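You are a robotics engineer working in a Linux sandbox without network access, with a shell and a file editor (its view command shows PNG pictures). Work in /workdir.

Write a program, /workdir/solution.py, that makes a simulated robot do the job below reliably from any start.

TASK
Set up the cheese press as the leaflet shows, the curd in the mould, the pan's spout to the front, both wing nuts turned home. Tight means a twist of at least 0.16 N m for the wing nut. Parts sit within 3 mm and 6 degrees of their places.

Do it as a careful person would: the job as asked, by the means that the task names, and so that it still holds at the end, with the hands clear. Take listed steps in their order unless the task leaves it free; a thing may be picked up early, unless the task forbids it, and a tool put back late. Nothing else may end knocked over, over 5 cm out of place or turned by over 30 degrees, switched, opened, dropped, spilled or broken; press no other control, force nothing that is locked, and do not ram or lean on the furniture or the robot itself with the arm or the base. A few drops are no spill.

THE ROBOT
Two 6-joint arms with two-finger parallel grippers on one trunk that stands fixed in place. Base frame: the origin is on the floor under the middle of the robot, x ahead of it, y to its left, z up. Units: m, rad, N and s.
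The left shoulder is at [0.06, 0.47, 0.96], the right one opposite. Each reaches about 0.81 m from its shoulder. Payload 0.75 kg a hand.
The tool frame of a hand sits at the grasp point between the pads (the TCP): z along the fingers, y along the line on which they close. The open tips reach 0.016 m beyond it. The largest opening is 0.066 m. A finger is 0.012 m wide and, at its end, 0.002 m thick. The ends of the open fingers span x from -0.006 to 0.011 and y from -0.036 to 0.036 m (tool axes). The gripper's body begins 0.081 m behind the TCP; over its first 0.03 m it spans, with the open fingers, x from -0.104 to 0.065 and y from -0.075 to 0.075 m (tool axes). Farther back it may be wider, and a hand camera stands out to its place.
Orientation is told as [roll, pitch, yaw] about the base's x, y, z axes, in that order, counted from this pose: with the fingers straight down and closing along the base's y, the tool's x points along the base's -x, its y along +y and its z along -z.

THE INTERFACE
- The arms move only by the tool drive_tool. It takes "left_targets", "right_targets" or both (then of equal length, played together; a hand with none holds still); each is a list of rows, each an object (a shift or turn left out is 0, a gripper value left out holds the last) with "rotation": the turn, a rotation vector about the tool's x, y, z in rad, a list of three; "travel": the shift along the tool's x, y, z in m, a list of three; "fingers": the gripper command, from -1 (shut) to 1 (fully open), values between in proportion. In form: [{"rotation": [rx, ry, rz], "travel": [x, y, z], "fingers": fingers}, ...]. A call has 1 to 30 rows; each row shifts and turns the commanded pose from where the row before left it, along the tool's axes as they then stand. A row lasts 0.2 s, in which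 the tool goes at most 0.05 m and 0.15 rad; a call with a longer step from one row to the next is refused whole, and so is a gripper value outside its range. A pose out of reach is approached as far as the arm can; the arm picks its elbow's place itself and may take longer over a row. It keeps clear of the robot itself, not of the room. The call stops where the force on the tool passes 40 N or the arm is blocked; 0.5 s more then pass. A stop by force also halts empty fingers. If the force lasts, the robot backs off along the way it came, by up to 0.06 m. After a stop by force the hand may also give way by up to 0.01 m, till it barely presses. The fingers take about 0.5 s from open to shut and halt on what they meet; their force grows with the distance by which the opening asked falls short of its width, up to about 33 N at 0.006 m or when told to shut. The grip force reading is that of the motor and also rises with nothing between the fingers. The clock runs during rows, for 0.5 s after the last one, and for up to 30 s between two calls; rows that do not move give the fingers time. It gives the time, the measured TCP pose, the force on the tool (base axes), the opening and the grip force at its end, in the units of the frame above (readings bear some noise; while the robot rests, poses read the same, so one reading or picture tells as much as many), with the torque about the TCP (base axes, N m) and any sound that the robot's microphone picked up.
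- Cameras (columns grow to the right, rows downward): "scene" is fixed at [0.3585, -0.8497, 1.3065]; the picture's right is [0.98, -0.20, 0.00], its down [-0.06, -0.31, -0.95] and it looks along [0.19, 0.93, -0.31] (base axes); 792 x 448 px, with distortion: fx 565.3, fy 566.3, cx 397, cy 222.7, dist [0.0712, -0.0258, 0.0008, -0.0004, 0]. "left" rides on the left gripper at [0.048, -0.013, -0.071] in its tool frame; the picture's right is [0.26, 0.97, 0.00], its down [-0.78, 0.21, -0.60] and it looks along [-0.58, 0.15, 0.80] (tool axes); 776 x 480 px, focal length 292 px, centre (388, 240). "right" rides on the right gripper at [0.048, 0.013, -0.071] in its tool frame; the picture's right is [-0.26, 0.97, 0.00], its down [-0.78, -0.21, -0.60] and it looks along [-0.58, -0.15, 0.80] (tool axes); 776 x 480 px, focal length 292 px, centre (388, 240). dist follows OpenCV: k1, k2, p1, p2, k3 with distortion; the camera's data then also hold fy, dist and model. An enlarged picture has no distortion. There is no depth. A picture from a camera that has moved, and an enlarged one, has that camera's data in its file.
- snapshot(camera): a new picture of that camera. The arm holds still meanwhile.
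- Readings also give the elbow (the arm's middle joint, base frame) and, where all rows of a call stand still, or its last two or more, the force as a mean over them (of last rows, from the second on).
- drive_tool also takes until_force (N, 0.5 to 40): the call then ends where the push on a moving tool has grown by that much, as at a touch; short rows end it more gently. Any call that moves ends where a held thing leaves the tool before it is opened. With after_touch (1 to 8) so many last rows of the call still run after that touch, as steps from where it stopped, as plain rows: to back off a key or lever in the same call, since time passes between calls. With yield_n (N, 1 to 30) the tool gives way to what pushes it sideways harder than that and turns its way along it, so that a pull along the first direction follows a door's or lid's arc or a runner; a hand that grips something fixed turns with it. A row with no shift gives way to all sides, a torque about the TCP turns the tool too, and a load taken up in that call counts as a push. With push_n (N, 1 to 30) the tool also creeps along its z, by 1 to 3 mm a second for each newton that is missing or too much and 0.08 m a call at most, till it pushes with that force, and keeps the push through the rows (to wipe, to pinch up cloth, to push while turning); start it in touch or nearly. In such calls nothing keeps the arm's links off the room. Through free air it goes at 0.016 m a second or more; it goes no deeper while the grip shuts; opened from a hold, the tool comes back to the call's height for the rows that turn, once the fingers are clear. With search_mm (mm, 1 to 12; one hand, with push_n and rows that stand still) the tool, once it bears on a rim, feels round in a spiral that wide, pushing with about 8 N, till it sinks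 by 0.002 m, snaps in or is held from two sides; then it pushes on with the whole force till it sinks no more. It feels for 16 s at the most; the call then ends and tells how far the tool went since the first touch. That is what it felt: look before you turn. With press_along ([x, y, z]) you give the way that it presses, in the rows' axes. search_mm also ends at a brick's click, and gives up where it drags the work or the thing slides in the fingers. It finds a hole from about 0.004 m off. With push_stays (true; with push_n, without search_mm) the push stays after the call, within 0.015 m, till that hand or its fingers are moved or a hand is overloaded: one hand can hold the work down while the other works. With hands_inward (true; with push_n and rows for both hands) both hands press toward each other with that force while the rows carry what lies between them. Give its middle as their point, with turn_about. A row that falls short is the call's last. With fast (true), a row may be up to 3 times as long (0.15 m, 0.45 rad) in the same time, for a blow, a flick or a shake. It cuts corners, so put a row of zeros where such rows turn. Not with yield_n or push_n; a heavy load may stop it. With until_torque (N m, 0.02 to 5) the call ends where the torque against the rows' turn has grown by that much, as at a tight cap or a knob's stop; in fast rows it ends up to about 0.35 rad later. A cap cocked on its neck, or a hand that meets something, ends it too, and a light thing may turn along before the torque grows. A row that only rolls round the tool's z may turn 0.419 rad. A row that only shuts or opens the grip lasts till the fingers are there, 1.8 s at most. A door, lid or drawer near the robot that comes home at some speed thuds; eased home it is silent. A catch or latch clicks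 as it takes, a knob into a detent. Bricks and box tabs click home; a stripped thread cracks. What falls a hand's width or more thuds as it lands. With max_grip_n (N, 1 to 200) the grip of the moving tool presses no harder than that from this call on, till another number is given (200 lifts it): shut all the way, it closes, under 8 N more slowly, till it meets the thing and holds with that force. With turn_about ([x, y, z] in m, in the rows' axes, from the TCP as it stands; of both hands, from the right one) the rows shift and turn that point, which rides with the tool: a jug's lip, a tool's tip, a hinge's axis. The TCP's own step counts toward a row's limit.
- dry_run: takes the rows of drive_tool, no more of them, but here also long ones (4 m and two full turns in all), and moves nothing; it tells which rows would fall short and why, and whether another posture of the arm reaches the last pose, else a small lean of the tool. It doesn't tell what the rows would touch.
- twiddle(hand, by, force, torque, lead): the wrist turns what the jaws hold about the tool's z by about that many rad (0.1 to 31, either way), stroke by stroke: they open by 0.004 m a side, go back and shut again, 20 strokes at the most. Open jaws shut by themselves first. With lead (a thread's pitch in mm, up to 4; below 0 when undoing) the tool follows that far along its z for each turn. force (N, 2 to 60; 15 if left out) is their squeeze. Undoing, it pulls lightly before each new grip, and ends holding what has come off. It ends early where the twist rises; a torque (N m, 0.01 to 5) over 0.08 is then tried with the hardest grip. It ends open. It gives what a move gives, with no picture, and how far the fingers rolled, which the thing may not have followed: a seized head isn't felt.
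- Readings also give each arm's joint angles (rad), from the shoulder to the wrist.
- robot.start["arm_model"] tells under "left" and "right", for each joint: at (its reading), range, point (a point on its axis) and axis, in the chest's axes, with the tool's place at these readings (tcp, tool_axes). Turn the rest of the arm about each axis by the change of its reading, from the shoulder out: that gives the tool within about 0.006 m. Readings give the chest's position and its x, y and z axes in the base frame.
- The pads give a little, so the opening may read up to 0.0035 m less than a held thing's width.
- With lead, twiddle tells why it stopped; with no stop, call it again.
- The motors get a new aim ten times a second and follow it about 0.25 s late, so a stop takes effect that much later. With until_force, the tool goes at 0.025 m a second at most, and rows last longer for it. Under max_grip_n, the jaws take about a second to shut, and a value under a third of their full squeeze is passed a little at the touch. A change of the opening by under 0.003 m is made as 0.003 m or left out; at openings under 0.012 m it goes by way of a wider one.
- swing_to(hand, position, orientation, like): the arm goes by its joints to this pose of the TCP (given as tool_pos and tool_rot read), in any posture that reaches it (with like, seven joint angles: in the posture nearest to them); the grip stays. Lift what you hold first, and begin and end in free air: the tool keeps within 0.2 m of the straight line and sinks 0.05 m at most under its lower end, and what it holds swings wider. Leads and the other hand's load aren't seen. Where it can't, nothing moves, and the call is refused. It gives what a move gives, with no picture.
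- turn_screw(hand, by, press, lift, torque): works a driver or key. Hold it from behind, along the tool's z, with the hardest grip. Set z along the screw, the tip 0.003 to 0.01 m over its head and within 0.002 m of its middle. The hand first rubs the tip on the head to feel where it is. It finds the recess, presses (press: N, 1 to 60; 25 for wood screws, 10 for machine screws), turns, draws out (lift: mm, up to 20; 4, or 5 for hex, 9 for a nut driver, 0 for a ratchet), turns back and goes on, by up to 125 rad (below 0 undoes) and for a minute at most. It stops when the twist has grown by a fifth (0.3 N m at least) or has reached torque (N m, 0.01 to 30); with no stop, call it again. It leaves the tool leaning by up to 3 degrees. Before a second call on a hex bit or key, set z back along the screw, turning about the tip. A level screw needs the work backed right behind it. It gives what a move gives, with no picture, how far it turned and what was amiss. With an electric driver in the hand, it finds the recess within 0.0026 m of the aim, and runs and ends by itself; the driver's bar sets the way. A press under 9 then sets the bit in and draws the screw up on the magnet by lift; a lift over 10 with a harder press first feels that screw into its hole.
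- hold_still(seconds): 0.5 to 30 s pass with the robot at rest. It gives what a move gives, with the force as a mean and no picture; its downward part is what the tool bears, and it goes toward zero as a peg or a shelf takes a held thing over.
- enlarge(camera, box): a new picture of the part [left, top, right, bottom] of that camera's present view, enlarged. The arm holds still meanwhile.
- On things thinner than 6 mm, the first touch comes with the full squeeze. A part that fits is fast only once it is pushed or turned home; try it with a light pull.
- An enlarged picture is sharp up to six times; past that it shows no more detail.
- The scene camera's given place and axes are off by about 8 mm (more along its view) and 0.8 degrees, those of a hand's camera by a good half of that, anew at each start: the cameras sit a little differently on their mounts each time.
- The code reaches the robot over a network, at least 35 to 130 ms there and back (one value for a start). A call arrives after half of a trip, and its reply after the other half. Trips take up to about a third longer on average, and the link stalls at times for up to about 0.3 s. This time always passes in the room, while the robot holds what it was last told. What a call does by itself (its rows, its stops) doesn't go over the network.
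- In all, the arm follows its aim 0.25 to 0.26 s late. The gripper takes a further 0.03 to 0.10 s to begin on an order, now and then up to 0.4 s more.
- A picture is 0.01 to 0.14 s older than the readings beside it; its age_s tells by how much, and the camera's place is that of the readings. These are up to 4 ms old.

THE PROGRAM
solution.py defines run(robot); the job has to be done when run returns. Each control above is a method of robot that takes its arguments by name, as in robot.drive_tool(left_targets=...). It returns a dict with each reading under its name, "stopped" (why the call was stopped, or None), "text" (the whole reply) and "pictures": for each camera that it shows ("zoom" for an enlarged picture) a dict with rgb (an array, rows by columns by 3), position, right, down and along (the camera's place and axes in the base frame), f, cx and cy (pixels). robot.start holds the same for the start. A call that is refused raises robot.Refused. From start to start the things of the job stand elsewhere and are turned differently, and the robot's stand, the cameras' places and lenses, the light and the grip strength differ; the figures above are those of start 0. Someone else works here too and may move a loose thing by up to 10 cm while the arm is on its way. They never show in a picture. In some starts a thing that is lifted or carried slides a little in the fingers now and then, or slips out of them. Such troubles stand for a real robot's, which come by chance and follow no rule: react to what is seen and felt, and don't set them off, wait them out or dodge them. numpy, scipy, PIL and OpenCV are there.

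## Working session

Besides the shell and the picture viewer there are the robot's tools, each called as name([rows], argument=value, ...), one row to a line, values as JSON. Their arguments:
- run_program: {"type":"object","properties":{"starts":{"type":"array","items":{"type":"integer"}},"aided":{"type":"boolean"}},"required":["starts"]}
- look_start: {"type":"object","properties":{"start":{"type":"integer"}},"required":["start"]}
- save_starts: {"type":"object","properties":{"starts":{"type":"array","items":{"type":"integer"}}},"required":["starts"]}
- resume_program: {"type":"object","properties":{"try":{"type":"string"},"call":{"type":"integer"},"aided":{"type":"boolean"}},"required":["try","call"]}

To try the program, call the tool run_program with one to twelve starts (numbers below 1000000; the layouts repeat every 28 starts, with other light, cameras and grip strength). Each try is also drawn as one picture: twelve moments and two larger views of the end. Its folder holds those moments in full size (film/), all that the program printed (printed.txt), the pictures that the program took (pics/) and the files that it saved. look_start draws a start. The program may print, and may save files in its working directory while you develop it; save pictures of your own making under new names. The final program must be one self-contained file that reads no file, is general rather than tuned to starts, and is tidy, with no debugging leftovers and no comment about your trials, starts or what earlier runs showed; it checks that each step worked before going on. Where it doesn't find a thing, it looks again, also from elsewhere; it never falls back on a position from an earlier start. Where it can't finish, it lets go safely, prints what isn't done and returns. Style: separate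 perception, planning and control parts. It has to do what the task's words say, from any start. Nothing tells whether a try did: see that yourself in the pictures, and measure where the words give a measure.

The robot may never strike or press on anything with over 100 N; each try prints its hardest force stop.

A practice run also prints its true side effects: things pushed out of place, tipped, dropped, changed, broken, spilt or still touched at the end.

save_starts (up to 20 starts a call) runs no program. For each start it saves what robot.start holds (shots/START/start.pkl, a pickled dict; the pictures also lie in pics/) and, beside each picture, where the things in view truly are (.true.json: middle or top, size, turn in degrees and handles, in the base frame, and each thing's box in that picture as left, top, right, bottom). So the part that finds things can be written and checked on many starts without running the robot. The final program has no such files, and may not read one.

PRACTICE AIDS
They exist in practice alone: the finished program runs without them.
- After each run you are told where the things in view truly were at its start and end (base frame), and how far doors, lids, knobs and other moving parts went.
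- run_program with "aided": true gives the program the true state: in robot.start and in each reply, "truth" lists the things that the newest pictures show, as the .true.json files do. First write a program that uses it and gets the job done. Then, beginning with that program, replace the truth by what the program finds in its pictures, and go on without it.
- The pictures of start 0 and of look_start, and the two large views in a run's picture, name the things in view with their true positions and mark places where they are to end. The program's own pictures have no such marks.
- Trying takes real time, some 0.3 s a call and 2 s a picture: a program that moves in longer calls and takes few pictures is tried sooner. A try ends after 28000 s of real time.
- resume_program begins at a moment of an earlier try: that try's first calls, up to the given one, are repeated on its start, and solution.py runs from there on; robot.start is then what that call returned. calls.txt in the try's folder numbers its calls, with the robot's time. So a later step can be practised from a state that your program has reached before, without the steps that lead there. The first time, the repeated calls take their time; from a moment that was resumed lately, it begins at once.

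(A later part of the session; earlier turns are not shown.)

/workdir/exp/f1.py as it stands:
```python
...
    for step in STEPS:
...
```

```bash
cd /workdir && cat mk.py && cat exp/harness.txt && cat exp/f1.py
```

```text
"""mk.py final | full | exp/x.py s1 s2 ... | exp/x.py RUN:call"""
import sys, glob, pickle, zlib, base64, os, numpy as np, json, py_compile
src=''.join(open(f).read() for f in sorted(glob.glob('/workdir/src/[a-z]_*.py')))
a=sys.argv[1:]
if a[0]!='final':
    states={}
    if len(a)>1 and ':' in a[1]:
        r,c=a[1].split(':'); states=dict(resume=pickle.load(open(f'/workdir/runs/{r}/state_{c}.pkl','rb')),call=int(c))
    else:
        for s in map(int,a[1:]):
            run=('010' if s<6 else '013' if s<17 else '019')+'_start%d'%s
            h,things,fx,bd,fr,sd=pickle.load(open('/workdir/old/w%d.pkl'%s,'rb')); c=pickle.load(open(f'/workdir/runs/{run}/cal.pkl','rb'))[1]
            key=tuple(pickle.load(open(f'/workdir/shots/{s}/start.pkl','rb'))['pictures']['scene']['position'])
            states[key]=dict(cal=[c['right'],c['left']],h=h,things=things,fx=fx,front=fr,side=sd,bd=np.packbits(bd<0),seated=[])
    src+=open('/workdir/src/tap.txt').read()+"STATES = %r\n"%base64.b64encode(zlib.compress(pickle.dumps(states)))
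    src+="TRACE_METHODS = 'get_to_know find_again find_front take put_down drag place_base insert fit recover turn_nut tighten look_round hand_over press_down inspect'.split(); MARKS = ('fit', 'place_base', 'turn_nut', 'find_front', 'inspect')\n"
    src+=open('/workdir/exp/harness.txt').read()
    if a[0]!='full': src+=open(a[0]).read()
open('/workdir/solution.py','w').write(src); py_compile.compile('/workdir/solution.py',doraise=True); print(src.count('\n'),'lines')

# ---- dev harness ----
import base64 as _b64, zlib as _zl, sys as _sys, os as _os
KINDS = {k.name: k for k in (BASE, PAN, GRID, MOULD, CURD, FOLLOWER, PUSHER, BAR, SPRING, WASHER, NUT, BOARD)}
TRUE_NAME = {'base': 'press base', 'pan': 'drip pan', 'grid': 'draining grid', 'mould': 'cheese mould', 'curd': 'wrapped curd', 'follower': 'follower disc', 'pusher': 'pusher block', 'bar': 'pressure bar', 'spring': 'press spring', 'washer': 'spring washer', 'nut': 'wing nut'}
class D: robot = None; first = 0; n = 0; depth = 0; t0 = _tm.time(); worker = None; draw = True
def L(*a):
    with open('log.txt', 'a') as f: print('#%d t%.0f r%.0f' % (D.first + len(D.robot.log), D.robot.last.get('time_s', 0), _tm.time() - D.t0), ' ' * D.depth, *a, file=f)
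def pack(w):
    W = w.world
    return dict(cal=[(a.offsets, a.mount) for a in w.arms], h=W.height, things=[(t.kind.name, t.pose) for t in W.things], fx=W.fixtures[0][1], front=W.front, side=W.side,
                bd=np.packbits(W.backdrop < 0), seated=[(STEPS.index(s), W.things.index(t)) for s, t in W.seated.items()])
def unpack(w, d):
    for a, (o, m) in zip(w.arms, d['cal']): a.offsets, a.mount = o, m
    W = w.world = World(d['h']); W.things = [Thing(KINDS[n], T) for n, T in d['things']]; W.fixtures = [(RESTS, d['fx']), (STAKES, d['fx'])]; W.front, W.side = d['front'], d['side']
    W.chart = Chart(*WORKPLACE, Survey.CELL); sh = W.chart.spots.shape[:2]; f = np.unpackbits(d['bd'])[:sh[0] * sh[1]].reshape(sh)
    W.backdrop = (distance_transform_edt(1 - f) - distance_transform_edt(f)) * W.chart.cell
    W.seated = {STEPS[i]: W.things[j] for i, j in d['seated']}
def checkpoint(tag):
    w = D.worker
    if w.world is None or w.world.backdrop is None or any(a.load for a in w.arms): return
    n = D.first + max([0] + [e['n'] for e in D.robot.log if e['name'] in ('drive_tool', 'swing_to')])
    _pk.dump(pack(w), open('state_%d.pkl' % n, 'wb')); L('checkpoint', n, tag)
def _name(shape): return next((k.name for k in KINDS.values() if k.shape is shape), 'press' if isinstance(shape, Shape) else 'fingers')
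_fit = fit_pose
def fit_pose(views, shape, pose, spread, reaches, pivot=None, others=()):
    new, support = _fit(views, shape, pose, spread, reaches, pivot, others)
    caller = _sys._getframe(1).f_code.co_name
    if caller not in ('measure_afresh', 'calibrate_camera'):
        D.n += 1; c = place_of(pivot) if pivot is not None and caller != 'measure_load' else carry(pose, shape.centre)
        L('fit%d' % D.n, caller[8:], _name(shape), 'v%d sup %.2f' % (len(views), support), 'd', (carry(new @ invert(pose), c) - c) * 1e3, (pose[:3, :3] @ difference(pose, new)[3:] / DEG).round(1))
        if D.draw:
            v = views[-1]; im = v.rgb[..., ::-1].copy()
            for u in v.project(visible_edges(v, shape, new, others, None)[0])[0]: cv2.circle(im, (int(u[0] * 16), int(u[1] * 16)), 16, (255, 0, 255), -1, cv2.LINE_AA, 4)
            cv2.putText(im, '%d %s %s %.2f' % (D.n, caller[8:], _name(shape), support), (5, 30), 0, 1, (0, 255, 255), 2)
            cv2.imwrite('fit%03d.jpg' % D.n, im, [cv2.IMWRITE_JPEG_QUALITY, 70])
    return new, support
def _say(x):
    if isinstance(x, Thing): return '%s%s t%d' % (x.kind.name, (x.centre * 1e3).round(), slant(x.pose) / DEG)
    if isinstance(x, Step): return 'step%d:%s' % (STEPS.index(x), x.kind.name)
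    if isinstance(x, Arm): return x.side
    if isinstance(x, Kind): return x.name
    if isinstance(x, Visit):
        T = x.spot.pose @ x.grip.tool
        return '<%s lean %d az %d at %s c%.1f%s>' % (x.arm.side, math.copysign(180 - slant(T) / DEG, -T[2, 0]), heading(T, 1) / DEG - 90, (place_of(x.spot.pose) * 1e3).round(), x.cost, ' FINAL' if x.spot.final else '')
    if isinstance(x, (list, tuple)) and len(x) < 7: return '[' + ' '.join(map(_say, x)) + ']'
    if isinstance(x, np.ndarray): return '%s y%.0f' % ((place_of(x) * 1e3).round(), heading(x) / DEG) if x.shape == (4, 4) else str(x) if x.size < 7 else ''
    return '%.3g' % x if isinstance(x, (float, int)) else ''
def _traced(f, mark=False):
    def g(*a, **k):
        if mark: checkpoint(f.__name__ + ' ' + ' '.join(map(_say, a)))
        planning = f.__name__.startswith('plan') or f.__name__ == 'lettering'
        if not planning: L(f.__name__, *map(_say, a))
        D.depth += 1; t = _tm.time()
        try: r = f(*a, **k)
        except Trouble as e: L('!!', f.__name__, type(e).__name__, e); raise
        finally: D.depth -= 1
        if planning: L(f.__name__, '->', _say(r), '%.0fs' % (_tm.time() - t))
        return r
    return g
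for _n in TRACE_METHODS:
    if hasattr(Worker, _n): setattr(Worker, _n, _traced(getattr(Worker, _n), _n in MARKS))
for _n in 'plan_transfer plan_workplace plan_drag plan_strokes lettering'.split(): globals()[_n] = _traced(globals()[_n])
_settle = Arm.settle
def _s(a, tool, *r):
    n = len(D.robot.log); _settle(a, tool, *r); L('settle', len(D.robot.log) - n, (place_of(a.tool) - place_of(tool)) * 1e3)
Arm.settle = _s
_shut = Arm.shut
def _h(a, *r): _shut(a, *r); L('shut -> %.1f' % (a.opening * 1e3), 'F', a.force)
Arm.shut = _h
_winit = Worker.__init__
def _wi(w, robot): _winit(w, robot); D.worker = w
Worker.__init__ = _wi
def truth(kind): return [t for t in getattr(D.robot, 'truth_now', []) if t['name'] == TRUE_NAME[kind.name]]
_final_run = globals().get('run')
def run(robot):
    D.robot = robot = Tap(robot)
    try:
        states = _pk.loads(_zl.decompress(_b64.b64decode(STATES)))
        if 'resume' in states:
            D.first = states['call']; w = Worker(robot); unpack(w, states['resume'])
            for a in w.arms: a.swing(a.q)
            main(w)
        elif states:
            s = min(states, key=lambda k: norm(np.array(k) - robot.start['pictures']['scene']['position']))
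            w = Worker(robot); unpack(w, states[s])
            for a in w.arms:
                a.swing(np.r_[a.q[0], a.q[1] - 0.3, a.q[2:4], 1.9, a.q[5]]); a.go([w.PARK * a.mirror])
            main(w)
        else: _final_run(robot)
    except Exception:
        print(''.join(_tb.format_exc().splitlines(True)[-8:])); L(_tb.format_exc())
    L('end'); robot.save()
def main(w):
    if not w.world.seated:
        w.find_front()
        w.place_base(plan_workplace(w.world, w.arms)[0])
    for step in STEPS:
        if step not in w.world.seated: w.fit(step)
    checkpoint('end')
```

```bash
cd /workdir && cat src/a_geometry.py src/b_models.py
```

```text
"""Sets up the cheese press as its leaflet shows.

The file has these parts:
  GEOMETRY    poses, the arms' kinematics and the shapes of the hand and of the parts
  PERCEPTION  calibration of the arms and cameras, finding and measuring the parts
  PLANNING    grasps, regrasps, free paths and a working place for the press
  CONTROL     precise moves of the soft arms
  THE JOB     the leaflet's steps, each checked before the next

Lengths are in metres, but in millimetres in the tables of shapes. A pose is a 4 x 4 matrix.
"""
import copy
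import functools
import itertools
import math
from dataclasses import dataclass, field

import cv2
import numpy as np
from numpy.linalg import norm
from scipy.ndimage import distance_transform_edt, map_coordinates
from scipy.sparse import csr_matrix
from scipy.sparse.csgraph import dijkstra
from scipy.spatial import ConvexHull
from scipy.spatial.distance import cdist
from scipy.spatial.transform import Rotation

# ======================================================================================
# GEOMETRY
# ======================================================================================

MM = 0.001
DEG = math.pi / 180
X, Y, Z = np.eye(3)
HOME = np.eye(4)


class Trouble(Exception):
    """A step did not work."""


def unit(v):
    return v / np.maximum(norm(v, axis=-1, keepdims=True), 1e-12)


def wrap(angle, period=2 * math.pi):
    return (angle + period / 2) % period - period / 2


def shift(offset):
    offset = np.asarray(offset, float)
    pose = np.tile(HOME, offset.shape[:-1] + (1, 1))
    pose[..., :3, 3] = offset
    return pose


def turn(axis, angle=1.0):
    vector = np.asarray(angle, float)[..., None] * axis
    pose = np.tile(HOME, vector.shape[:-1] + (1, 1))
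    pose[..., :3, :3] = Rotation.from_rotvec(vector.reshape(-1, 3)).as_matrix().reshape(pose[..., :3, :3].shape)
    return pose


def nudge(step):
    """The pose of a shift and a rotation vector."""
    return shift(step[..., :3]) @ turn(step[..., 3:])


def difference(a, b):
    """The shift and the rotation vector that lead from pose a to pose b, in the axes of a."""
    step = invert(a) @ b
    spin = Rotation.from_matrix(step[..., :3, :3].reshape(-1, 3, 3)).as_rotvec()
    return np.concatenate([step[..., :3, 3], spin.reshape(step.shape[:-2] + (3,))], -1)


def invert(pose):
    inverse = np.zeros_like(pose)
    inverse[..., :3, :3] = np.swapaxes(pose[..., :3, :3], -1, -2)
    inverse[..., :3, 3:] = -inverse[..., :3, :3] @ pose[..., :3, 3:]
    inverse[..., 3, 3] = 1
    return inverse


def carry(pose, points):
    """Takes points from the frame of a pose to the frame in which the pose is given."""
    points = np.asarray(points, float)
    if points.ndim == 1:
        return pose[..., :3, :3] @ points + pose[..., :3, 3]
    return points @ np.swapaxes(pose[..., :3, :3], -1, -2) + pose[..., None, :3, 3]


def place_of(pose):
    return pose[..., :3, 3]


def heading(pose, axis=0):
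    return np.arctan2(pose[..., 1, axis], pose[..., 0, axis])


def slant(pose):
    """The angle between the z axis of a pose and the vertical."""
    return np.arccos(np.clip(pose[..., 2, 2], -1, 1))


def leaning(azimuth, lean, spin=0.0):
    """A hand whose fingers point down, lean toward an azimuth and are spun about their length."""
    return turn(Z, azimuth) @ turn(Y, math.pi - np.asarray(lean)) @ turn(Z, spin)


def combinations(*values):
    return [grid.ravel() for grid in np.meshgrid(*values, indexing="ij")]


def circle(count):
    return np.arange(count) * 2 * math.pi / count


# ---- Kinematics: waist, shoulder, elbow, forearm roll, wrist bend, wrist roll ----------

UPPER_ARM = np.array([0.05955, 0.0, 0.3])
FOREARM = 0.3
WRIST_TO_TCP = 0.1997
JOINT_RANGE = np.array([[-3.054, -1.815, 0.035, -3.054, -1.832, -3.054],
                        [3.054, 1.221, 3.106, 3.054, 2.199, 3.054]])


def link_poses(shoulder, q):
    """The poses of the upper arm, the forearm, the wrist and the tool."""
    upper = shift(shoulder) @ turn(Z, q[..., 0]) @ turn(Y, q[..., 1])
    fore = upper @ shift(UPPER_ARM) @ turn(Y, q[..., 2])
    wrist = fore @ shift(FOREARM * Z) @ turn(Z, q[..., 3]) @ turn(Y, q[..., 4])
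    return upper, fore, wrist, wrist @ turn(Z, q[..., 5]) @ shift(WRIST_TO_TCP * Z)


def tool_pose(shoulder, q):
    return link_poses(shoulder, q)[3]


def joint_angles(shoulder, tool):
    """The posture with the elbow up that gives a tool pose; NaN where it is out of reach."""
    wrist = place_of(tool) - WRIST_TO_TCP * tool[..., :3, 2] - shoulder
    upper, crook = norm(UPPER_ARM), math.atan2(UPPER_ARM[0], UPPER_ARM[2])
    cosine = ((wrist ** 2).sum(-1) - upper ** 2 - FOREARM ** 2) / (2 * upper * FOREARM)
    bend = np.arccos(np.clip(cosine, -1, 1))
    waist = np.arctan2(wrist[..., 1], wrist[..., 0])
    lift = (np.arctan2(norm(wrist[..., :2], axis=-1), wrist[..., 2]) - crook
            - np.arctan2(FOREARM * np.sin(bend), upper + FOREARM * np.cos(bend)))
    rest = invert(turn(Z, waist) @ turn(Y, lift + bend + crook)) @ tool
    q = np.stack([waist, lift, bend + crook, np.arctan2(rest[..., 1, 2], rest[..., 0, 2]),
                  slant(rest), np.arctan2(rest[..., 2, 1], -rest[..., 2, 0])], -1)
    return np.where((abs(cosine) < 1)[..., None], q, np.nan)


# ---- Solids: each tells its edges, what it hides and how far points are from it --------

def along_lines(starts, ends, step):
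    """Points along line segments, and the direction at each."""
    counts = np.maximum(1, np.round(norm(ends - starts, axis=1) / step)).astype(int)
    line = np.repeat(np.arange(len(starts)), counts)
    share = (np.arange(len(line)) - np.repeat(np.cumsum(counts) - counts, counts) + 0.5) / counts[line]
    return starts[line] + share[:, None] * (ends - starts)[line], unit(ends - starts)[line]


def along_ring(radius, centre, step):
    angle = circle(max(12, round(2 * math.pi * radius / step)))
    outward = np.stack([np.cos(angle), np.sin(angle), 0 * angle], 1)
    return centre + radius * outward, np.cross(Z, outward)


def joined(pieces):
    return tuple(np.concatenate(column) for column in zip(*pieces))


class Lathe:
    """A solid turned about an upright axis; the profile lists (r, z) anticlockwise."""

    def __init__(self, profile, at=(0, 0, 0)):
        self.a = np.array(profile, float) * MM
        self.b = np.roll(self.a, -1, axis=0)
        self.at = np.array(at, float) * MM
        self.corners = np.concatenate([along_ring(r, self.at + z * Z, 1)[0] for r, z in self.a])

    def edges(self, eye, step):
        pieces = [along_ring(r, self.at + z * Z, step) for r, z in self.a if r > 0]
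        eye = eye - self.at
        for (r0, z0), (r1, z1) in zip(self.a, self.b):
            if z1 - z0 > 2 * MM and r0 + r1 > 0:
                cosine = (r0 + (r1 - r0) * (eye[2] - z0) / (z1 - z0)) / max(norm(eye[:2]), 1e-9)
                if abs(cosine) < 1:
                    angle = math.atan2(eye[1], eye[0]) + np.array([-1, 1]) * math.acos(cosine)
                    out = np.stack([np.cos(angle), np.sin(angle), 0 * angle], 1)
                    pieces.append(along_lines(self.at + r0 * out + z0 * Z, self.at + r1 * out + z1 * Z, step))
        return joined(pieces)

    def skin(self, step):
        """Points all over the surface."""
        profile = np.r_[self.a, along_lines(self.a, self.b, step)[0]]
        return np.concatenate([along_ring(r, self.at + z * Z, step)[0] for r, z in profile if r > 0])

    def entry(self, eye, rays):
        """The multiple of each ray at which it first meets the solid."""
        eye = eye - self.at
        (r0, z0), (r1, z1) = self.a.T[:, :, None], self.b.T[:, :, None]
        rise, flare = np.where(z1 == z0, 1e-7, z1 - z0), r1 - r0
        u0, u1 = r0 * rise + flare * (eye[2] - z0), flare * rays[:, 2]
        a = rise ** 2 * (rays[:, :2] ** 2).sum(1) - u1 ** 2
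        b = rise ** 2 * (rays[:, :2] @ eye[:2]) - u0 * u1
        c = rise ** 2 * (eye[:2] @ eye[:2]) - u0 ** 2
        with np.errstate(all="ignore"):
            t = (np.array([-1, 1])[:, None, None] * np.sqrt(b * b - a * c) - b) / a
            t = np.where(z1 == z0, (z0 - eye[2]) / rays[:, 2], t)
            r = np.hypot(eye[0] + t * rays[:, 0], eye[1] + t * rays[:, 1])
            share = ((r - r0) * flare + (eye[2] + t * rays[:, 2] - z0) * rise) / (flare ** 2 + rise ** 2)
            return np.where((t > 0) & (share >= 0) & (share <= 1) & (r0 + r1 > 0), t, np.inf).min((0, 1))

    def distance(self, points):
        points = points - self.at
        r, z = np.hypot(points[:, 0], points[:, 1]), points[:, 2]
        nearest, inside = np.full(len(r), np.inf), np.zeros(len(r), bool)
        for (r0, z0), (r1, z1) in zip(self.a, self.b):
            if r0 + r1 > 0:
                dr, dz = r1 - r0, z1 - z0
                share = np.clip(((r - r0) * dr + (z - z0) * dz) / (dr * dr + dz * dz), 0, 1)
                nearest = np.minimum(nearest, np.hypot(r - r0 - share * dr, z - z0 - share * dz))
                if dz:
                    inside ^= ((z0 > z) != (z1 > z)) & (r < r0 + dr * (z - z0) / dz)
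        return np.where(inside, -nearest, nearest)


class Hull:
    """A convex solid round the given corners."""

    def __init__(self, corners):
        self.corners = np.array(corners, float) * MM
        hull = ConvexHull(self.corners)
        self.planes = np.unique(hull.equations.round(7), axis=0)
        ends, normals = [], []
        for face, neighbours in enumerate(hull.neighbors):
            for corner, other in enumerate(neighbours):
                pair = hull.equations[[face, other], :3]
                if other > face and pair[0] @ pair[1] < 0.9999:
                    ends.append(self.corners[np.delete(hull.simplices[face], corner)])
                    normals.append(pair)
        self.ends, self.normals = np.array(ends), np.array(normals)
        self.sharp = (self.normals[:, 0] * self.normals[:, 1]).sum(1) < math.cos(50 * DEG)

    def edges(self, eye, step):
        facing = np.einsum("efi,ei->ef", self.normals, eye - self.ends[:, 0]) > 0
        shown = (facing[:, 0] != facing[:, 1]) | (facing[:, 0] & self.sharp)
        return along_lines(self.ends[shown, 0], self.ends[shown, 1], step)

    def skin(self, step):
        spans = zip(self.corners.min(0), self.corners.max(0))
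        grid = np.stack(combinations(*[np.arange(low + step / 2, high, step) for low, high in spans]), 1)
        heights = grid @ self.planes[:, :3].T + self.planes[:, 3]
        near = (heights < 0).all(1)[:, None] & (heights > -step)
        faces = (grid[:, None] - heights[..., None] * self.planes[:, :3])[near]
        faces = faces[self.distance(faces) < 1e-6]
        return np.r_[self.corners, along_lines(self.ends[:, 0], self.ends[:, 1], step)[0], faces]

    def entry(self, eye, rays):
        speed = self.planes[:, :3] @ rays.T
        t = -(self.planes @ np.append(eye, 1))[:, None] / np.where(speed == 0, 1e-12, speed)
        first, last = np.where(speed < 0, t, 0).max(0), np.where(speed >= 0, t, np.inf).min(0)
        return np.where(first < last, first, np.inf)

    def distance(self, points):
        return (self.planes[:, :3] @ points.T + self.planes[:, 3:]).max(0)


def box(xs, ys, zs):
    return Hull(list(itertools.product(xs, ys, zs)))


def slab(length, width, z0, z1, rounding):
    arc = [(length / 2 - rounding * (1 - math.cos(a)), width / 2 - rounding * (1 - math.sin(a)))
           for a in np.linspace(0, math.pi / 2, 4)]
    return Hull([(x * i, y * j, z) for x, y in arc for i in (-1, 1) for j in (-1, 1) for z in (z0, z1)])


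class Placed:
    """A solid or a shape at a pose."""

    def __init__(self, shape, pose):
        self.shape, self.pose, self.inverse = shape, pose, invert(pose)
        self.corners = carry(pose, shape.corners)

    def edges(self, eye, step):
        points, directions = self.shape.edges(carry(self.inverse, eye), step)
        return carry(self.pose, points), directions @ self.pose[:3, :3].T

    def entry(self, eye, rays):
        return self.shape.entry(carry(self.inverse, eye), rays @ self.pose[:3, :3])

    def distance(self, points):
        return self.shape.distance(carry(self.inverse, points))


class Shape:
    """Solids that make one body, with the rims of drilled holes as (radius, x, y, z)."""

    def __init__(self, *solids, holes=()):
        self.solids, self.holes = solids, np.array(holes, float) * MM
        self.corners = np.concatenate([solid.corners for solid in solids])
        self.low, self.high = self.corners.min(0), self.corners.max(0)
        self.centre = (self.low + self.high) / 2
        self.radius = norm(self.corners - self.centre, axis=1).max()

    def edges(self, eye, step):
        return joined([solid.edges(eye, step) for solid in self.solids]
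                      + [along_ring(hole[0], hole[1:], step) for hole in self.holes])

    def entry(self, eye, rays):
        first = np.full(len(rays), np.inf)
        near = norm(np.cross(unit(rays), self.centre - eye), axis=1) < self.radius
        if near.any():
            first[near] = np.min([solid.entry(eye, rays[near]) for solid in self.solids], 0)
        return first

    def distance(self, points):
        return np.min([solid.distance(points) for solid in self.solids], 0)

    def skin(self, step):
        return np.concatenate([solid.skin(step) for solid in self.solids])

    def hull(self):
        return Hull(self.corners / MM)


# ---- The hand, in the tool frame --------------------------------------------------------

FULL_OPENING = 0.066
PICTURE_SIZE, FOCAL_LENGTH = np.array([776, 480]), 292.0
CAMERA_MOUNT = {"left": nudge(np.array([0.04806, -0.01282, -0.07036, -0.54401, -0.4187, 1.26392])),
                "right": nudge(np.array([0.04806, 0.01274, -0.07101, -0.44755, -0.5824, 1.75929]))}
FINGER_TIP = np.array([3.9, 0, 16.1]) * MM

# A finger's corners as (x, distance out from the jaw, z).
FINGER_BLADE = ([(x, out, 16.1) for x in (-1.1, 8.9) for out in (0, 2)]
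                + [(x, out, -40) for x in (-21.3, 19.6) for out in (5.6, 26.2)])
FINGER_ROOT = [(x, out, z) for x, z in ((-21, -38), (19, -38), (-28, -62), (31, -52), (22, -84), (-26, -84))
               for out in (5, 33)]
FINGER_EDGES = np.array([[(8.59, 2.05, 16.1), (18.04, 21.88, -30)], [(8.9, 0, 16.1), (17.53, 5.05, -30)],
                         [(-1.12, 0, 16.06), (-21.27, 5.52, -40)], [(8.9, 0, 16.1), (-1.12, 0, 16.06)],
                         [(2.35, 1.88, -1.25), (7.74, 5.05, -30)], [(2.35, 1.88, -1.25), (-11.16, 5.52, -40)]])
HAND_BODY = [box((-30, 28), (-75, 75), (-110, -81)), box((-105, -45), (-23, 23), (-132, -81)),
             box((42, 65), (-26, 26), (-100, -72)), box((-45, 30), (-30, 30), (-200, -110))]
HAND_CORNERS = np.concatenate([solid.corners for solid in HAND_BODY])


def both_fingers(corners, opening):
    return [(np.array(corners) + [0, opening / MM / 2, 0]) * [1, side, 1] for side in (1, -1)]


@functools.lru_cache(64)
def fingers_shape(opening):
    return Shape(*[Hull(corners) for piece in (FINGER_BLADE, FINGER_ROOT) for corners in both_fingers(piece, opening)])


class FingerEdges:
    """The sharp edges of the open fingers, which the hand's camera always sees."""
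    centre, radius = np.array([0, 0, -0.01]), 0.04

    def __init__(self, opening):
        self.lines = np.concatenate(both_fingers(FINGER_EDGES, opening)) * MM

    def edges(self, _eye, step):
        return along_lines(self.lines[:, 0], self.lines[:, 1], step)

    @staticmethod
    def entry(_eye, rays):
        return np.full(len(rays), np.inf)


# ---- The parts; each stands on the origin of its frame ----------------------------------

ROD_X, ROD_TOP, BASE_TOP = 0.095, 0.235, 0.028
WING = [(8, 3.3), (18, 8), (23, 17), (23, 20.5), (19.3, 24), (15.4, 23.7), (8, 14.2)]

PLINTH, PLINTH_ROOM = slab(240, 160, 2, 28, 12), Shape(slab(280, 200, -10, 60, 30))
PLINTH_RIM = along_lines(*PLINTH.ends[(PLINTH.ends[..., 2] < 3 * MM).all(1)].swapaxes(0, 1), 8 * MM)[0] + 5 * MM * Z
RODS = [Lathe([(0, 0), (7.2, 0), (7.2, 6.5), (3.8, 6.5), (3.8, 206), (3, 207), (0, 207)], (x, 0, 28)) for x in (-95, 95)]
PEGS = [Lathe([(0, 0), (3.5, 0), (3.5, 7), (1.5, 9.5), (0, 9.5)], (x, y, 28)) for x in (-45.7, 45.7) for y in (-45.7, 45.7)]
RESTS = Shape(*[box((-18, 18), (y - 8, y + 8), (10, 18)) for y in (-20, -85)])
STAKES = Shape(*[Lathe([(0, 0), (3.5, 0), (3.5, 16), (0, 16)], (0, y, 10)) for y in (50, 110)])
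UPRIGHT, ON_ITS_SIDE, UPSIDE_DOWN = turn(X, np.array([0, 90, 180]) * DEG)


@dataclass(eq=False)
class Kind:
    """A kind of thing. Its shape repeats after a turn by the period (0: round), and if reversible, upside down."""
    name: str
    material: str
    shape: Shape
    period: float = 0.0
    reversible: bool = False
    rests: tuple = (UPRIGHT,)


BASE = Kind("base", "wood", Shape(PLINTH, *RODS, *PEGS), math.pi)
PAN = Kind("pan", "pale", Shape(
    Lathe([(0, 0), (60, 0), (60, 18), (57.4, 18), (56.4, 16), (56.4, 3.5), (0, 3.5)]),
    box((-9, -7), (-88, -59), (5, 15)), box((7, 9), (-88, -59), (5, 15)), box((-7, 7), (-88, -59), (5, 7))), 2 * math.pi)
GRID = Kind("grid", "green", Shape(
    Lathe([(0, 0), (55.5, 0), (55.5, 5), (45, 5), (45, 11.5), (42.3, 11.5), (40.6, 9), (40.6, 5), (0, 5)]),
    box((49, 53), (-10, 10), (5, 34))), 2 * math.pi)
MOULD = Kind("mould", "pale", Shape(Lathe([(36, 0), (39, 0), (39, 75), (36.7, 75), (36, 73)])),
             rests=(UPRIGHT, ON_ITS_SIDE))
CURD = Kind("curd", "curd", Shape(Lathe([(0, 0), (29, 0), (32, 4), (32, 51), (28, 55), (0, 55)])), reversible=True,
            rests=(UPRIGHT, ON_ITS_SIDE))
FOLLOWER = Kind("follower", "blue", Shape(Lathe([(0, 0), (35.5, 0), (35.5, 10), (9, 10), (9, 26), (7, 28), (0, 28)])))
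PUSHER = Kind("pusher", "wood", Shape(
    Lathe([(11, 0), (18, 0), (18, 50), (6, 50), (6, 62), (4, 64), (0, 64), (0, 21), (9.7, 21), (9.7, 1.5)])),
    rests=(UPRIGHT, ON_ITS_SIDE))
BAR = Kind("bar", "wood", Shape(slab(232, 36, 0, 20, 6), holes=[(5, -95, 0, 20), (5, 95, 0, 20), (6.5, 0, 0, 20)]),
           math.pi, reversible=True)
SPRING = Kind("spring", "coil", Shape(Lathe([(6.3, 0.4), (8.7, 0.4), (8.7, 39.6), (6.3, 39.6)])), reversible=True,
              rests=(UPRIGHT, ON_ITS_SIDE))
WASHER = Kind("washer", "dark", Shape(Lathe([(4.25, 0), (13, 0), (13, 5), (5, 5), (4.25, 4.2)])), reversible=True)
NUT = Kind("nut", "brass", Shape(Lathe([(5, 0), (9, 0), (9, 14), (5, 14), (4.2, 13), (4.2, 1)]),
                                 *[Hull([(side * x, y, z) for x, z in WING for y in (-2, 2)]) for side in (-1, 1)]),
           math.pi, rests=(UPRIGHT, ON_ITS_SIDE))
BOARD = Kind("board", "board", Shape(slab(270, 320, 0, 10, 15)), math.pi)
```

```bash
cd /workdir && cat src/c_vision.py src/d_calibration.py src/e_search.py
```

```text
# ======================================================================================
# PERCEPTION
# ======================================================================================

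class View:
    """A picture and the pose of the camera that took it."""

    def __init__(self, picture, pose):
        self.rgb = np.ascontiguousarray(picture["rgb"], np.uint8)
        self.focal, self.centre = picture["f"], np.array([picture["cx"], picture["cy"]]) - PIXEL_CENTRE
        self.size = np.array(self.rgb.shape[1::-1])
        self.pose = pose
        self.blockers = []
        self._blurred = {}

    @property
    def eye(self):
        return place_of(self.pose)

    def project(self, points):
        local = carry(invert(self.pose), points)
        depth = np.maximum(local[..., 2], 1e-3)
        return local[..., :2] / depth[..., None] * self.focal + self.centre, depth

    def rays(self, pixels):
        flat = (pixels - self.centre) / self.focal
        return np.concatenate([flat, np.ones_like(flat[..., :1])], -1) @ self.pose[:3, :3].T

    def on_level(self, pixels, height):
        rays = self.rays(pixels)
        return self.eye + rays * (height - self.eye[2]) / np.minimum(rays[..., 2:], -1e-3)

    def frames(self, pixels, margin=2):
        return ((pixels >= margin) & (pixels < self.size - 1 - margin)).all(-1)

    def shows(self, points, bodies=()):
        """Which points lie in the picture with neither the fingers nor a body in front."""
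        shown = self.frames(self.project(points)[0])
        for shape, pose in itertools.chain(self.blockers, bodies):
            if shown.any():
                eye = carry(invert(pose), self.eye)
                rays = (points[shown] - self.eye) @ pose[:3, :3]
                shown[shown] = shape.entry(eye, rays) > 1 - 0.6 * MM / norm(rays, axis=1)
        return shown

    def colours(self, pixels, blur=1.0):
        """The colours at a table of pixels."""
        level = max(0, round(2 * math.log2(blur)))
        if level not in self._blurred:
            self._blurred[level] = cv2.GaussianBlur(np.float32(self.rgb), (0, 0), 0.7 * 2 ** (level / 2))
        return cv2.remap(self._blurred[level], np.float32(pixels), None, cv2.INTER_LINEAR,
                         borderMode=cv2.BORDER_REPLICATE)


TONES = np.float32([[0.2, 0.3, 0.1], [1.5, -1.5, 0], [0, 1.2, -1.2]]).T
PIXEL_CENTRE = 0.5


# ---- Fitting a shape's edges to pictures ----------------------------------------------

@dataclass
class EdgeTrace:
    """Contrast across the expected edges of a body, sampled along their normals."""
    gain: np.ndarray
    stride: np.ndarray
    contrast: np.ndarray
    weight: np.ndarray

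    SAMPLES = 9

    def peaks(self):
        """Where contrast peaks (in strides off the expected edge), and how strongly."""
        before, here, after = self.contrast[:, :-2], self.contrast[:, 1:-1], self.contrast[:, 2:]
        peak = (here > before) & (here >= after)
        offset = np.where(peak, 0.5 * (before - after) / np.minimum(before - 2 * here + after, -1e-9), 0)
        return np.arange(1 - self.SAMPLES, self.SAMPLES) + offset, peak * here ** 2 / (here ** 2 + 0.05 ** 2)


def visible_edges(view, shape, pose, others=(), step=None):
    eye = carry(invert(pose), view.eye)
    step = step or min(shape.radius / 20, max(0.1, norm(eye - shape.centre) - shape.radius) * 12 / view.focal)
    points, directions = shape.edges(eye, step)
    points, directions = carry(pose, points), directions @ pose[:3, :3].T
    shown = view.shows(points, [(shape, pose), *others])
    return points[shown], directions[shown]


def trace_edges(view, points, directions, pivot, reach):
    pixels, depth = view.project(points)
    tangent = view.project(points + 0.1 * MM * directions)[0] - pixels
    weight = np.minimum(1, norm(tangent, axis=1) * depth / (0.1 * MM * view.focal))
    tangent = unit(tangent)
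    normal = tangent[:, ::-1] * [1, -1]
    stride = max(0.7, reach * view.focal / np.median(depth) / (EdgeTrace.SAMPLES - 1))
    across = np.arange(-EdgeTrace.SAMPLES - 1, EdgeTrace.SAMPLES + 2) * stride
    table = pixels[:, None] + across[:, None] * normal[:, None]
    colours = np.array([view.colours(table + k * max(1.5, stride) * tangent[:, None], stride) for k in (-1, 0, 1)])
    left, middle, right = colours / np.exp(np.log(colours[1] + 20).mean(1, keepdims=True)) @ TONES
    mean = (left + middle + right) / 3
    contrast = norm(mean[:, 2:] - mean[:, :-2], axis=2) - 0.5 * norm(left - right, axis=2)[:, 1:-1]
    local = np.c_[normal * view.focal, -(normal * (pixels - view.centre)).sum(1)] / depth[:, None]
    pull = local @ view.pose[:3, :3].T / stride
    gain = np.c_[pull, np.cross(points - place_of(pivot), pull)].reshape(-1, 2, 3) @ pivot[:3, :3]
    return EdgeTrace(gain.reshape(-1, 6), stride * depth / view.focal, np.maximum(contrast, 0), weight)


def trace_body(views, shape, pose, pivot, reach, others=(), step=None):
    traces = []
    for view in views:
        points, directions = visible_edges(view, shape, pose, others, step)
        if len(points) > 5:
            traces.append(vars(trace_edges(view, points, directions, pivot, reach)).values())
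    return EdgeTrace(*joined(traces)) if traces else None


def matched_edges(trace, step, tolerance):
    """For each point the offset of the most likely edge, and the trust in it."""
    offsets, strength = trace.peaks()
    likelihood = strength * np.exp(-0.5 * ((offsets - (trace.gain @ step)[:, None]) / tolerance) ** 2)
    best = likelihood.argmax(1)[:, None]
    return np.take_along_axis(offsets, best, 1)[:, 0], np.take_along_axis(likelihood, best, 1)[:, 0] * trace.weight


def best_jump(trace, spread):
    """The one of many trial steps that lays the most edges on contrast."""
    limit = np.minimum(2.5 * spread, (trace.SAMPLES - 1) / np.maximum(np.percentile(abs(trace.gain), 90, axis=0), 1e-9))
    trials = np.random.default_rng(0).uniform(-1, 1, (1200, 6)) * limit
    trials[:400] *= np.linspace(0, 1, 400)[:, None]
    keep = slice(None, None, 1 + len(trace.gain) // 600)
    worth = np.pad(trace.contrast[keep] / (trace.contrast[keep] + 0.1) * trace.weight[keep, None], ((0, 0), (1, 1)))
    column = np.clip(np.rint(trials @ trace.gain[keep].T) + trace.SAMPLES + 1, 0, worth.shape[1] - 1).astype(int)
    return trials[worth[np.arange(len(worth)), column].sum(1).argmax()]


def fit_pose(views, shape, pose, spread, reaches, pivot=None, others=()):
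    """Moves a body until its edges lie on those in the pictures.

    The spread tells how far off the pose may be along and about the axes of the pivot; the reaches how
    far edges are looked for, round by round. Returns the pose and the share of edges that were found.
    """
    pivot = shift(carry(pose, shape.centre)) if pivot is None else pivot
    spread, held = np.maximum(spread, 1e-6), invert(pivot) @ pose
    total, support = np.zeros(6), 0.0
    for number, reach in enumerate(reaches):
        moved = pivot @ nudge(total)
        trace = trace_body(views, shape, moved @ held, moved, reach, others)
        if trace is None:
            return pose, 0.0
        step = best_jump(trace, spread) if number == 0 else np.zeros(6)
        for tolerance in (2.5, 2.0, 1.5, 1.2, 1.0):
            offset, trust = matched_edges(trace, step, tolerance)
            weighted = trace.gain.T * trust * 60 / len(trust)
            step = np.linalg.solve(weighted @ trace.gain + np.diag(spread ** -2), weighted @ offset - total / spread ** 2)
        total = difference(pivot, moved @ nudge(step))
        support = matched_edges(trace, step, 1.2)[1].sum() / trace.weight.sum()
    return pivot @ nudge(total) @ held, support


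# ---- Calibration: the cameras against the fingers, the joints against the counter's speckles ----

class Shot(View):
    """A picture of a hand camera, with the joint readings at which it was taken."""

    def __init__(self, picture, arm):
        super().__init__(picture, None)
        told = shift(picture["position"])
        axes = np.stack([picture["right"], picture["down"], picture["along"]], 1)
        told[:3, :3] = Rotation.from_matrix(axes).as_matrix()
        self.arm, self.opening = arm, arm.opening
        self.reading = joint_angles(arm.shoulder, told @ invert(CAMERA_MOUNT[arm.side]))
        self.calibrate()

    def calibrate(self):
        self.tool = tool_pose(self.arm.shoulder, self.reading + self.arm.offsets)
        self.pose = self.tool @ self.arm.mount
        self.blockers = [(fingers_shape(self.opening), self.tool)]

    def in_hand(self):
        """The same picture, with the tool frame for its world."""
        view = copy.copy(self)
        view.pose, view.blockers = self.arm.mount, [(fingers_shape(self.opening), HOME)]
        return view

    def free_of_fingers(self):
        mask = np.full(self.rgb.shape[:2], 255, np.uint8)
        for solid in fingers_shape(self.opening).solids:
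            outline = self.project(carry(self.tool, solid.corners))[0].clip(-9000, 9000)
            cv2.fillConvexPoly(mask, cv2.convexHull(outline.astype(np.int32)), 0)
        return cv2.erode(mask, np.ones((7, 7), np.uint8))


def calibrate_camera(arm, shots):
    views = [shot.in_hand() for shot in shots]
    for view in views:
        view.blockers = []
    spread = np.r_[[4 * MM] * 3, [0.6 * DEG] * 3]
    fits = [fit_pose(views, FingerEdges(shots[0].opening), shift(guess * MM), spread,
                     np.array([6, 3, 1.5, 1, 0.5, 0.5]) * MM, pivot=arm.mount)
            for guess in np.r_[[[0, 0, 0]], 5 * np.eye(3), -5 * np.eye(3), np.outer([10, -10], arm.mount[:3, 2])]]
    fingers, support = max(fits, key=lambda fit: fit[1])
    arm.mount = invert(fingers) @ arm.mount
    return support


class Chart:
    """A level patch of the workplace as a picture from straight above."""

    def __init__(self, low, high, cell):
        self.low, self.cell = np.array(low, float), cell
        rows, columns = np.ceil((np.array(high) - low) / cell).astype(int)
        self.spots = self.spot(np.stack(np.meshgrid(np.arange(columns), np.arange(rows)), -1))

    def spot(self, pixels):
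        return self.low + np.asarray(pixels)[..., ::-1] * self.cell

    def pixel(self, spots):
        return ((np.asarray(spots)[..., :2] - self.low) / self.cell)[..., ::-1]

    def lookup(self, shot, height):
        """The shot's pixel for each spot on a level, and how steeply it is seen there (0: not at all)."""
        points = np.dstack([self.spots, np.full(self.spots.shape[:2], height)])
        pixels = shot.project(points)[0].astype(np.float32)
        seen = cv2.remap(shot.free_of_fingers(), pixels, None, cv2.INTER_NEAREST) > 0
        return pixels, np.float32(seen * (shot.eye[2] - height) / norm(points - shot.eye, axis=-1))


WORKPLACE = ([0.2, -0.85], [0.9, 0.85])
USUAL_COUNTER_HEIGHT = 0.91


def speckles(shot, chart, height):
    pixels, steepness = chart.lookup(shot, height)
    grey = cv2.remap(cv2.cvtColor(shot.rgb, cv2.COLOR_RGB2GRAY), pixels, None, cv2.INTER_LINEAR)
    mask = cv2.erode(np.uint8(steepness > 0.6), np.ones((11, 11), np.uint8))
    sift = cv2.SIFT_create(2500, contrastThreshold=0.012)
    unique = {point.pt: point for point in sift.detect(grey, mask) if point.size < 8}
    points, looks = sift.compute(grey, [cv2.KeyPoint(*point.pt, point.size, 0) for point in unique.values()])
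    return chart.spot(np.reshape([point.pt for point in points], (-1, 2))), looks


def common_speckles(first, second):
    """The same spots of the counter in two charts, which may lie some centimetres apart."""
    (spots_a, looks_a), (spots_b, looks_b) = first, second
    if min(len(spots_a), len(spots_b)) < 20:
        return None
    near = np.uint8(cdist(spots_a, spots_b) < 0.09)
    matches = cv2.BFMatcher().knnMatch(looks_a, looks_b, 2, near)
    pairs = np.array([(m[0].queryIdx, m[0].trainIdx) for m in matches
                      if len(m) == 2 and m[0].distance < 0.75 * m[1].distance])
    if len(pairs) < 20:
        return None
    a, b = spots_a[pairs[:, 0]], spots_b[pairs[:, 1]]
    agree = cv2.findHomography(a, b, cv2.RANSAC, 1.2 * MM)[1].ravel() > 0
    keep = np.flatnonzero(agree)[::1 + agree.sum() // 50]
    return (a[keep], b[keep]) if agree.sum() >= 15 else None


def calibrate_joints(arms, shots):
    """Finds the joints' offsets and the counter's height; returns that height and the misfit left."""
    chart = Chart(*WORKPLACE, 1.2 * MM)
    features = [speckles(shot, chart, USUAL_COUNTER_HEIGHT) for shot in shots]
    owners, rays = [], []
    for i, j in itertools.combinations(range(len(shots)), 2):
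        common = common_speckles(features[i], features[j])
        if common is not None:
            owners += [(i, j)] * len(common[0])
            rays.append([carry(invert(shots[k].pose), np.insert(spots, 2, USUAL_COUNTER_HEIGHT, axis=1))
                         for k, spots in zip((i, j), common)])
    if len(owners) < 200:
        raise Trouble("the counter shows too little pattern to calibrate the arms")
    owners, rays = np.array(owners).T, np.concatenate(rays, axis=1)
    arm_of = [arms.index(shot.arm) for shot in shots]
    shoulders, mounts = np.array([arm.shoulder for arm in arms]), np.array([arm.mount for arm in arms])
    readings = np.array([shot.reading for shot in shots])
    jitter = np.r_[[0.1 * MM] * 3, [0.5e-3] * 3]
    spread = np.r_[0.03, np.tile(np.r_[0.02, 0.02, 0.02, 0.06, 0.03, 0.06, [0.15 * MM] * 3, [1.5e-3] * 3], len(arms)),
                   np.tile(jitter, len(shots))]

    def unpack(x):
        x = x * spread
        per_arm, per_shot = x[1:1 + 12 * len(arms)].reshape(-1, 12), x[1 + 12 * len(arms):].reshape(-1, 6)
        return USUAL_COUNTER_HEIGHT + x[0], per_arm[:, :6], mounts @ nudge(per_arm[:, 6:]), nudge(per_shot)

    def gaps(x):
        height, offsets, cameras, shakes = unpack(x)
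        poses = (tool_pose(shoulders[arm_of], readings + offsets[arm_of]) @ cameras[arm_of] @ shakes)[owners]
        ways = np.einsum("...ij,...j->...i", poses[..., :3, :3], rays)
        spots = poses[..., :2, 3] + ways[..., :2] * (height - poses[..., 2:3, 3]) / ways[..., 2:]
        return spots[0] - spots[1]

    x = np.zeros(len(spread))
    for tolerance in np.array([40, 10, 4, 2, 1, 0.6, 0.6, 0.6]) * MM:
        gap = gaps(x)
        weight = np.repeat(1 / (1 + (gap ** 2).sum(1) / tolerance ** 2) / tolerance, 2)
        slope = np.stack([(gaps(x + step) - gap).ravel() * 1e3 for step in 1e-3 * np.eye(len(x))], 1) * weight[:, None]
        x -= np.linalg.solve(slope.T @ slope + np.eye(len(x)), slope.T @ (gap.ravel() * weight) + x)
    height, offsets, cameras, _ = unpack(x)
    for arm, offset, camera in zip(arms, offsets, cameras):
        arm.offsets, arm.mount = offset, camera
    for shot in shots:
        shot.calibrate()
    return height, np.median(norm(gaps(x), axis=1))


# ---- Finding things: colours say where to look, edges say what is there -----------------

# The mean and the spread of a material's log brightness, warmth and purple tint.
MATERIALS = {"dark": [(4.0, -0.03, -0.01), (0.35, 0.08, 0.03)], "board": [(4.35, 0.34, 0.07), (0.3, 0.1, 0.035)],
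             "wood": [(4.95, 0.25, -0.06), (0.3, 0.06, 0.03)], "brass": [(4.4, 0.52, -0.23), (0.5, 0.13, 0.08)],
             "curd": [(5.2, 0.1, -0.07), (0.25, 0.045, 0.025)], "green": [(4.8, -0.07, -0.45), (0.3, 0.07, 0.1)],
             "blue": [(4.7, -0.45, -0.03), (0.3, 0.09, 0.04)], "pale": [(4.95, 0.01, 0.0), (0.4, 0.06, 0.025)]}


def material_odds(rgb):
    """How likely each pixel shows each material (0 to 255); the picture's greys set its white balance."""
    tone = np.log(cv2.GaussianBlur(np.float32(rgb), (0, 0), 1.3) + 8) @ np.float32([[0, 0.5, 0.5], [1, 0, -1], [0, -0.5, 0.5]])
    for _ in range(2):
        tone[..., 1:] -= np.median(tone[norm(tone[..., 1:], axis=-1) < 0.2][::20, 1:], axis=0)
    odds = np.array([(1 + np.square((tone - mean) / spread) @ np.float32([1 / 8] * 3)) ** -6
                     for mean, spread in np.float32([*MATERIALS.values()])])
    odds = dict(zip(MATERIALS, odds / (odds.sum(0) + 1e-5)))
    grey = np.float32(rgb[..., 1])
    glitter = cv2.GaussianBlur(abs(grey - cv2.GaussianBlur(grey, (0, 0), 2)), (0, 0), 2)
    odds["coil"] = (odds["pale"] + odds["dark"]) * glitter ** 2 / (glitter ** 2 + 16 ** 2)
    return {material: np.uint8(255 * share) for material, share in odds.items()}


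def best_views(shots, point, count):
    """The shots that show a point largest and most from above."""
    shown = [shot for shot in shots if shot.shows(point[None])[0]]
    return sorted(shown, key=lambda shot: -shot.focal * (shot.eye - point)[2] / norm(shot.eye - point) ** 2)[:count]


def edge_support(views, shape, pose, others=()):
    trace = trace_body(views, shape, pose, pose, 2 * MM, others)
    return matched_edges(trace, np.zeros(6), 1.2)[1].sum() / trace.weight.sum() if trace else 0.0


def stencil(shape, orientation, cell):
    """Weighs a shape's outline from above against a band round it."""
    half = math.ceil(shape.radius / cell) + 6
    spots = (np.indices((2 * half + 1,) * 2).reshape(2, -1).T - half) * cell
    rays = np.insert(spots, 2, -50, axis=1) @ orientation[:3, :3]
    inside = np.float32(np.isfinite(shape.entry(shape.centre + 50 * orientation[2, :3], rays))).reshape(2 * half + 1, -1)
    band = cv2.dilate(inside, np.ones((11, 11))) - cv2.dilate(inside, np.ones((3, 3)))
    return inside / inside.sum() - band / band.sum()


class Survey:
    """What a number of shots agree to show of the workplace."""
    CELL, LOW = 2 * MM, 16 * MM

    def __init__(self, shots, height):
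        self.shots, self.height, self.chart = shots, height, Chart(*WORKPLACE, self.CELL)
        self.odds = [material_odds(shot.rgb) for shot in shots]
        self.levels = {}

    def share(self, material, level=LOW):
        """The share of a material in the views of each spot on a level above the counter."""
        if level not in self.levels:
            self.levels[level] = [self.chart.lookup(shot, self.height + level) for shot in self.shots]
        votes, total = 0, 0.02
        for odds, (pixels, steepness) in zip(self.odds, self.levels[level]):
            weight = (steepness > 0.4) * steepness ** 4
            votes, total = votes + weight * cv2.remap(odds[material], pixels, None, cv2.INTER_LINEAR), total + weight
        return votes / total / 255

    def guesses(self, kind):
        """Likely poses of a thing by its colour and outline, with their scores."""
        coarse = math.ceil(kind.shape.radius / 0.045)
        for rest in kind.rests:
            stature = np.ptp(carry(rest, kind.shape.corners)[:, 2])
            share = self.share(kind.material)
            if 0.036 < stature < 0.1:
                share = np.minimum(share, self.share(kind.material, round(stature, 2)))
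            share = cv2.blur(share, (coarse, coarse))[::coarse, ::coarse]
            pattern = stencil(kind.shape, rest, coarse * self.CELL)
            period = 2 * math.pi if rest is ON_ITS_SIDE else kind.period
            yaws = np.arange(0, period + 1e-6, min(0.3, 0.012 / kind.shape.radius))
            scores = np.array([cv2.filter2D(share, -1, cv2.warpAffine(
                pattern, cv2.getRotationMatrix2D((len(pattern) // 2,) * 2, yaw / DEG, 1), pattern.shape)) for yaw in yaws])
            best = scores.max(0)
            for row, column in np.argwhere((best == cv2.dilate(best, np.ones((11, 11)))) & (best > 0.08)):
                pose = turn(Z, yaws[scores[:, row, column].argmax()]) @ rest @ shift(-kind.shape.centre)
                foot = self.height - carry(pose, kind.shape.corners)[:, 2].min()
                yield best[row, column], shift([*self.chart.spots[row * coarse, column * coarse], foot]) @ pose
```

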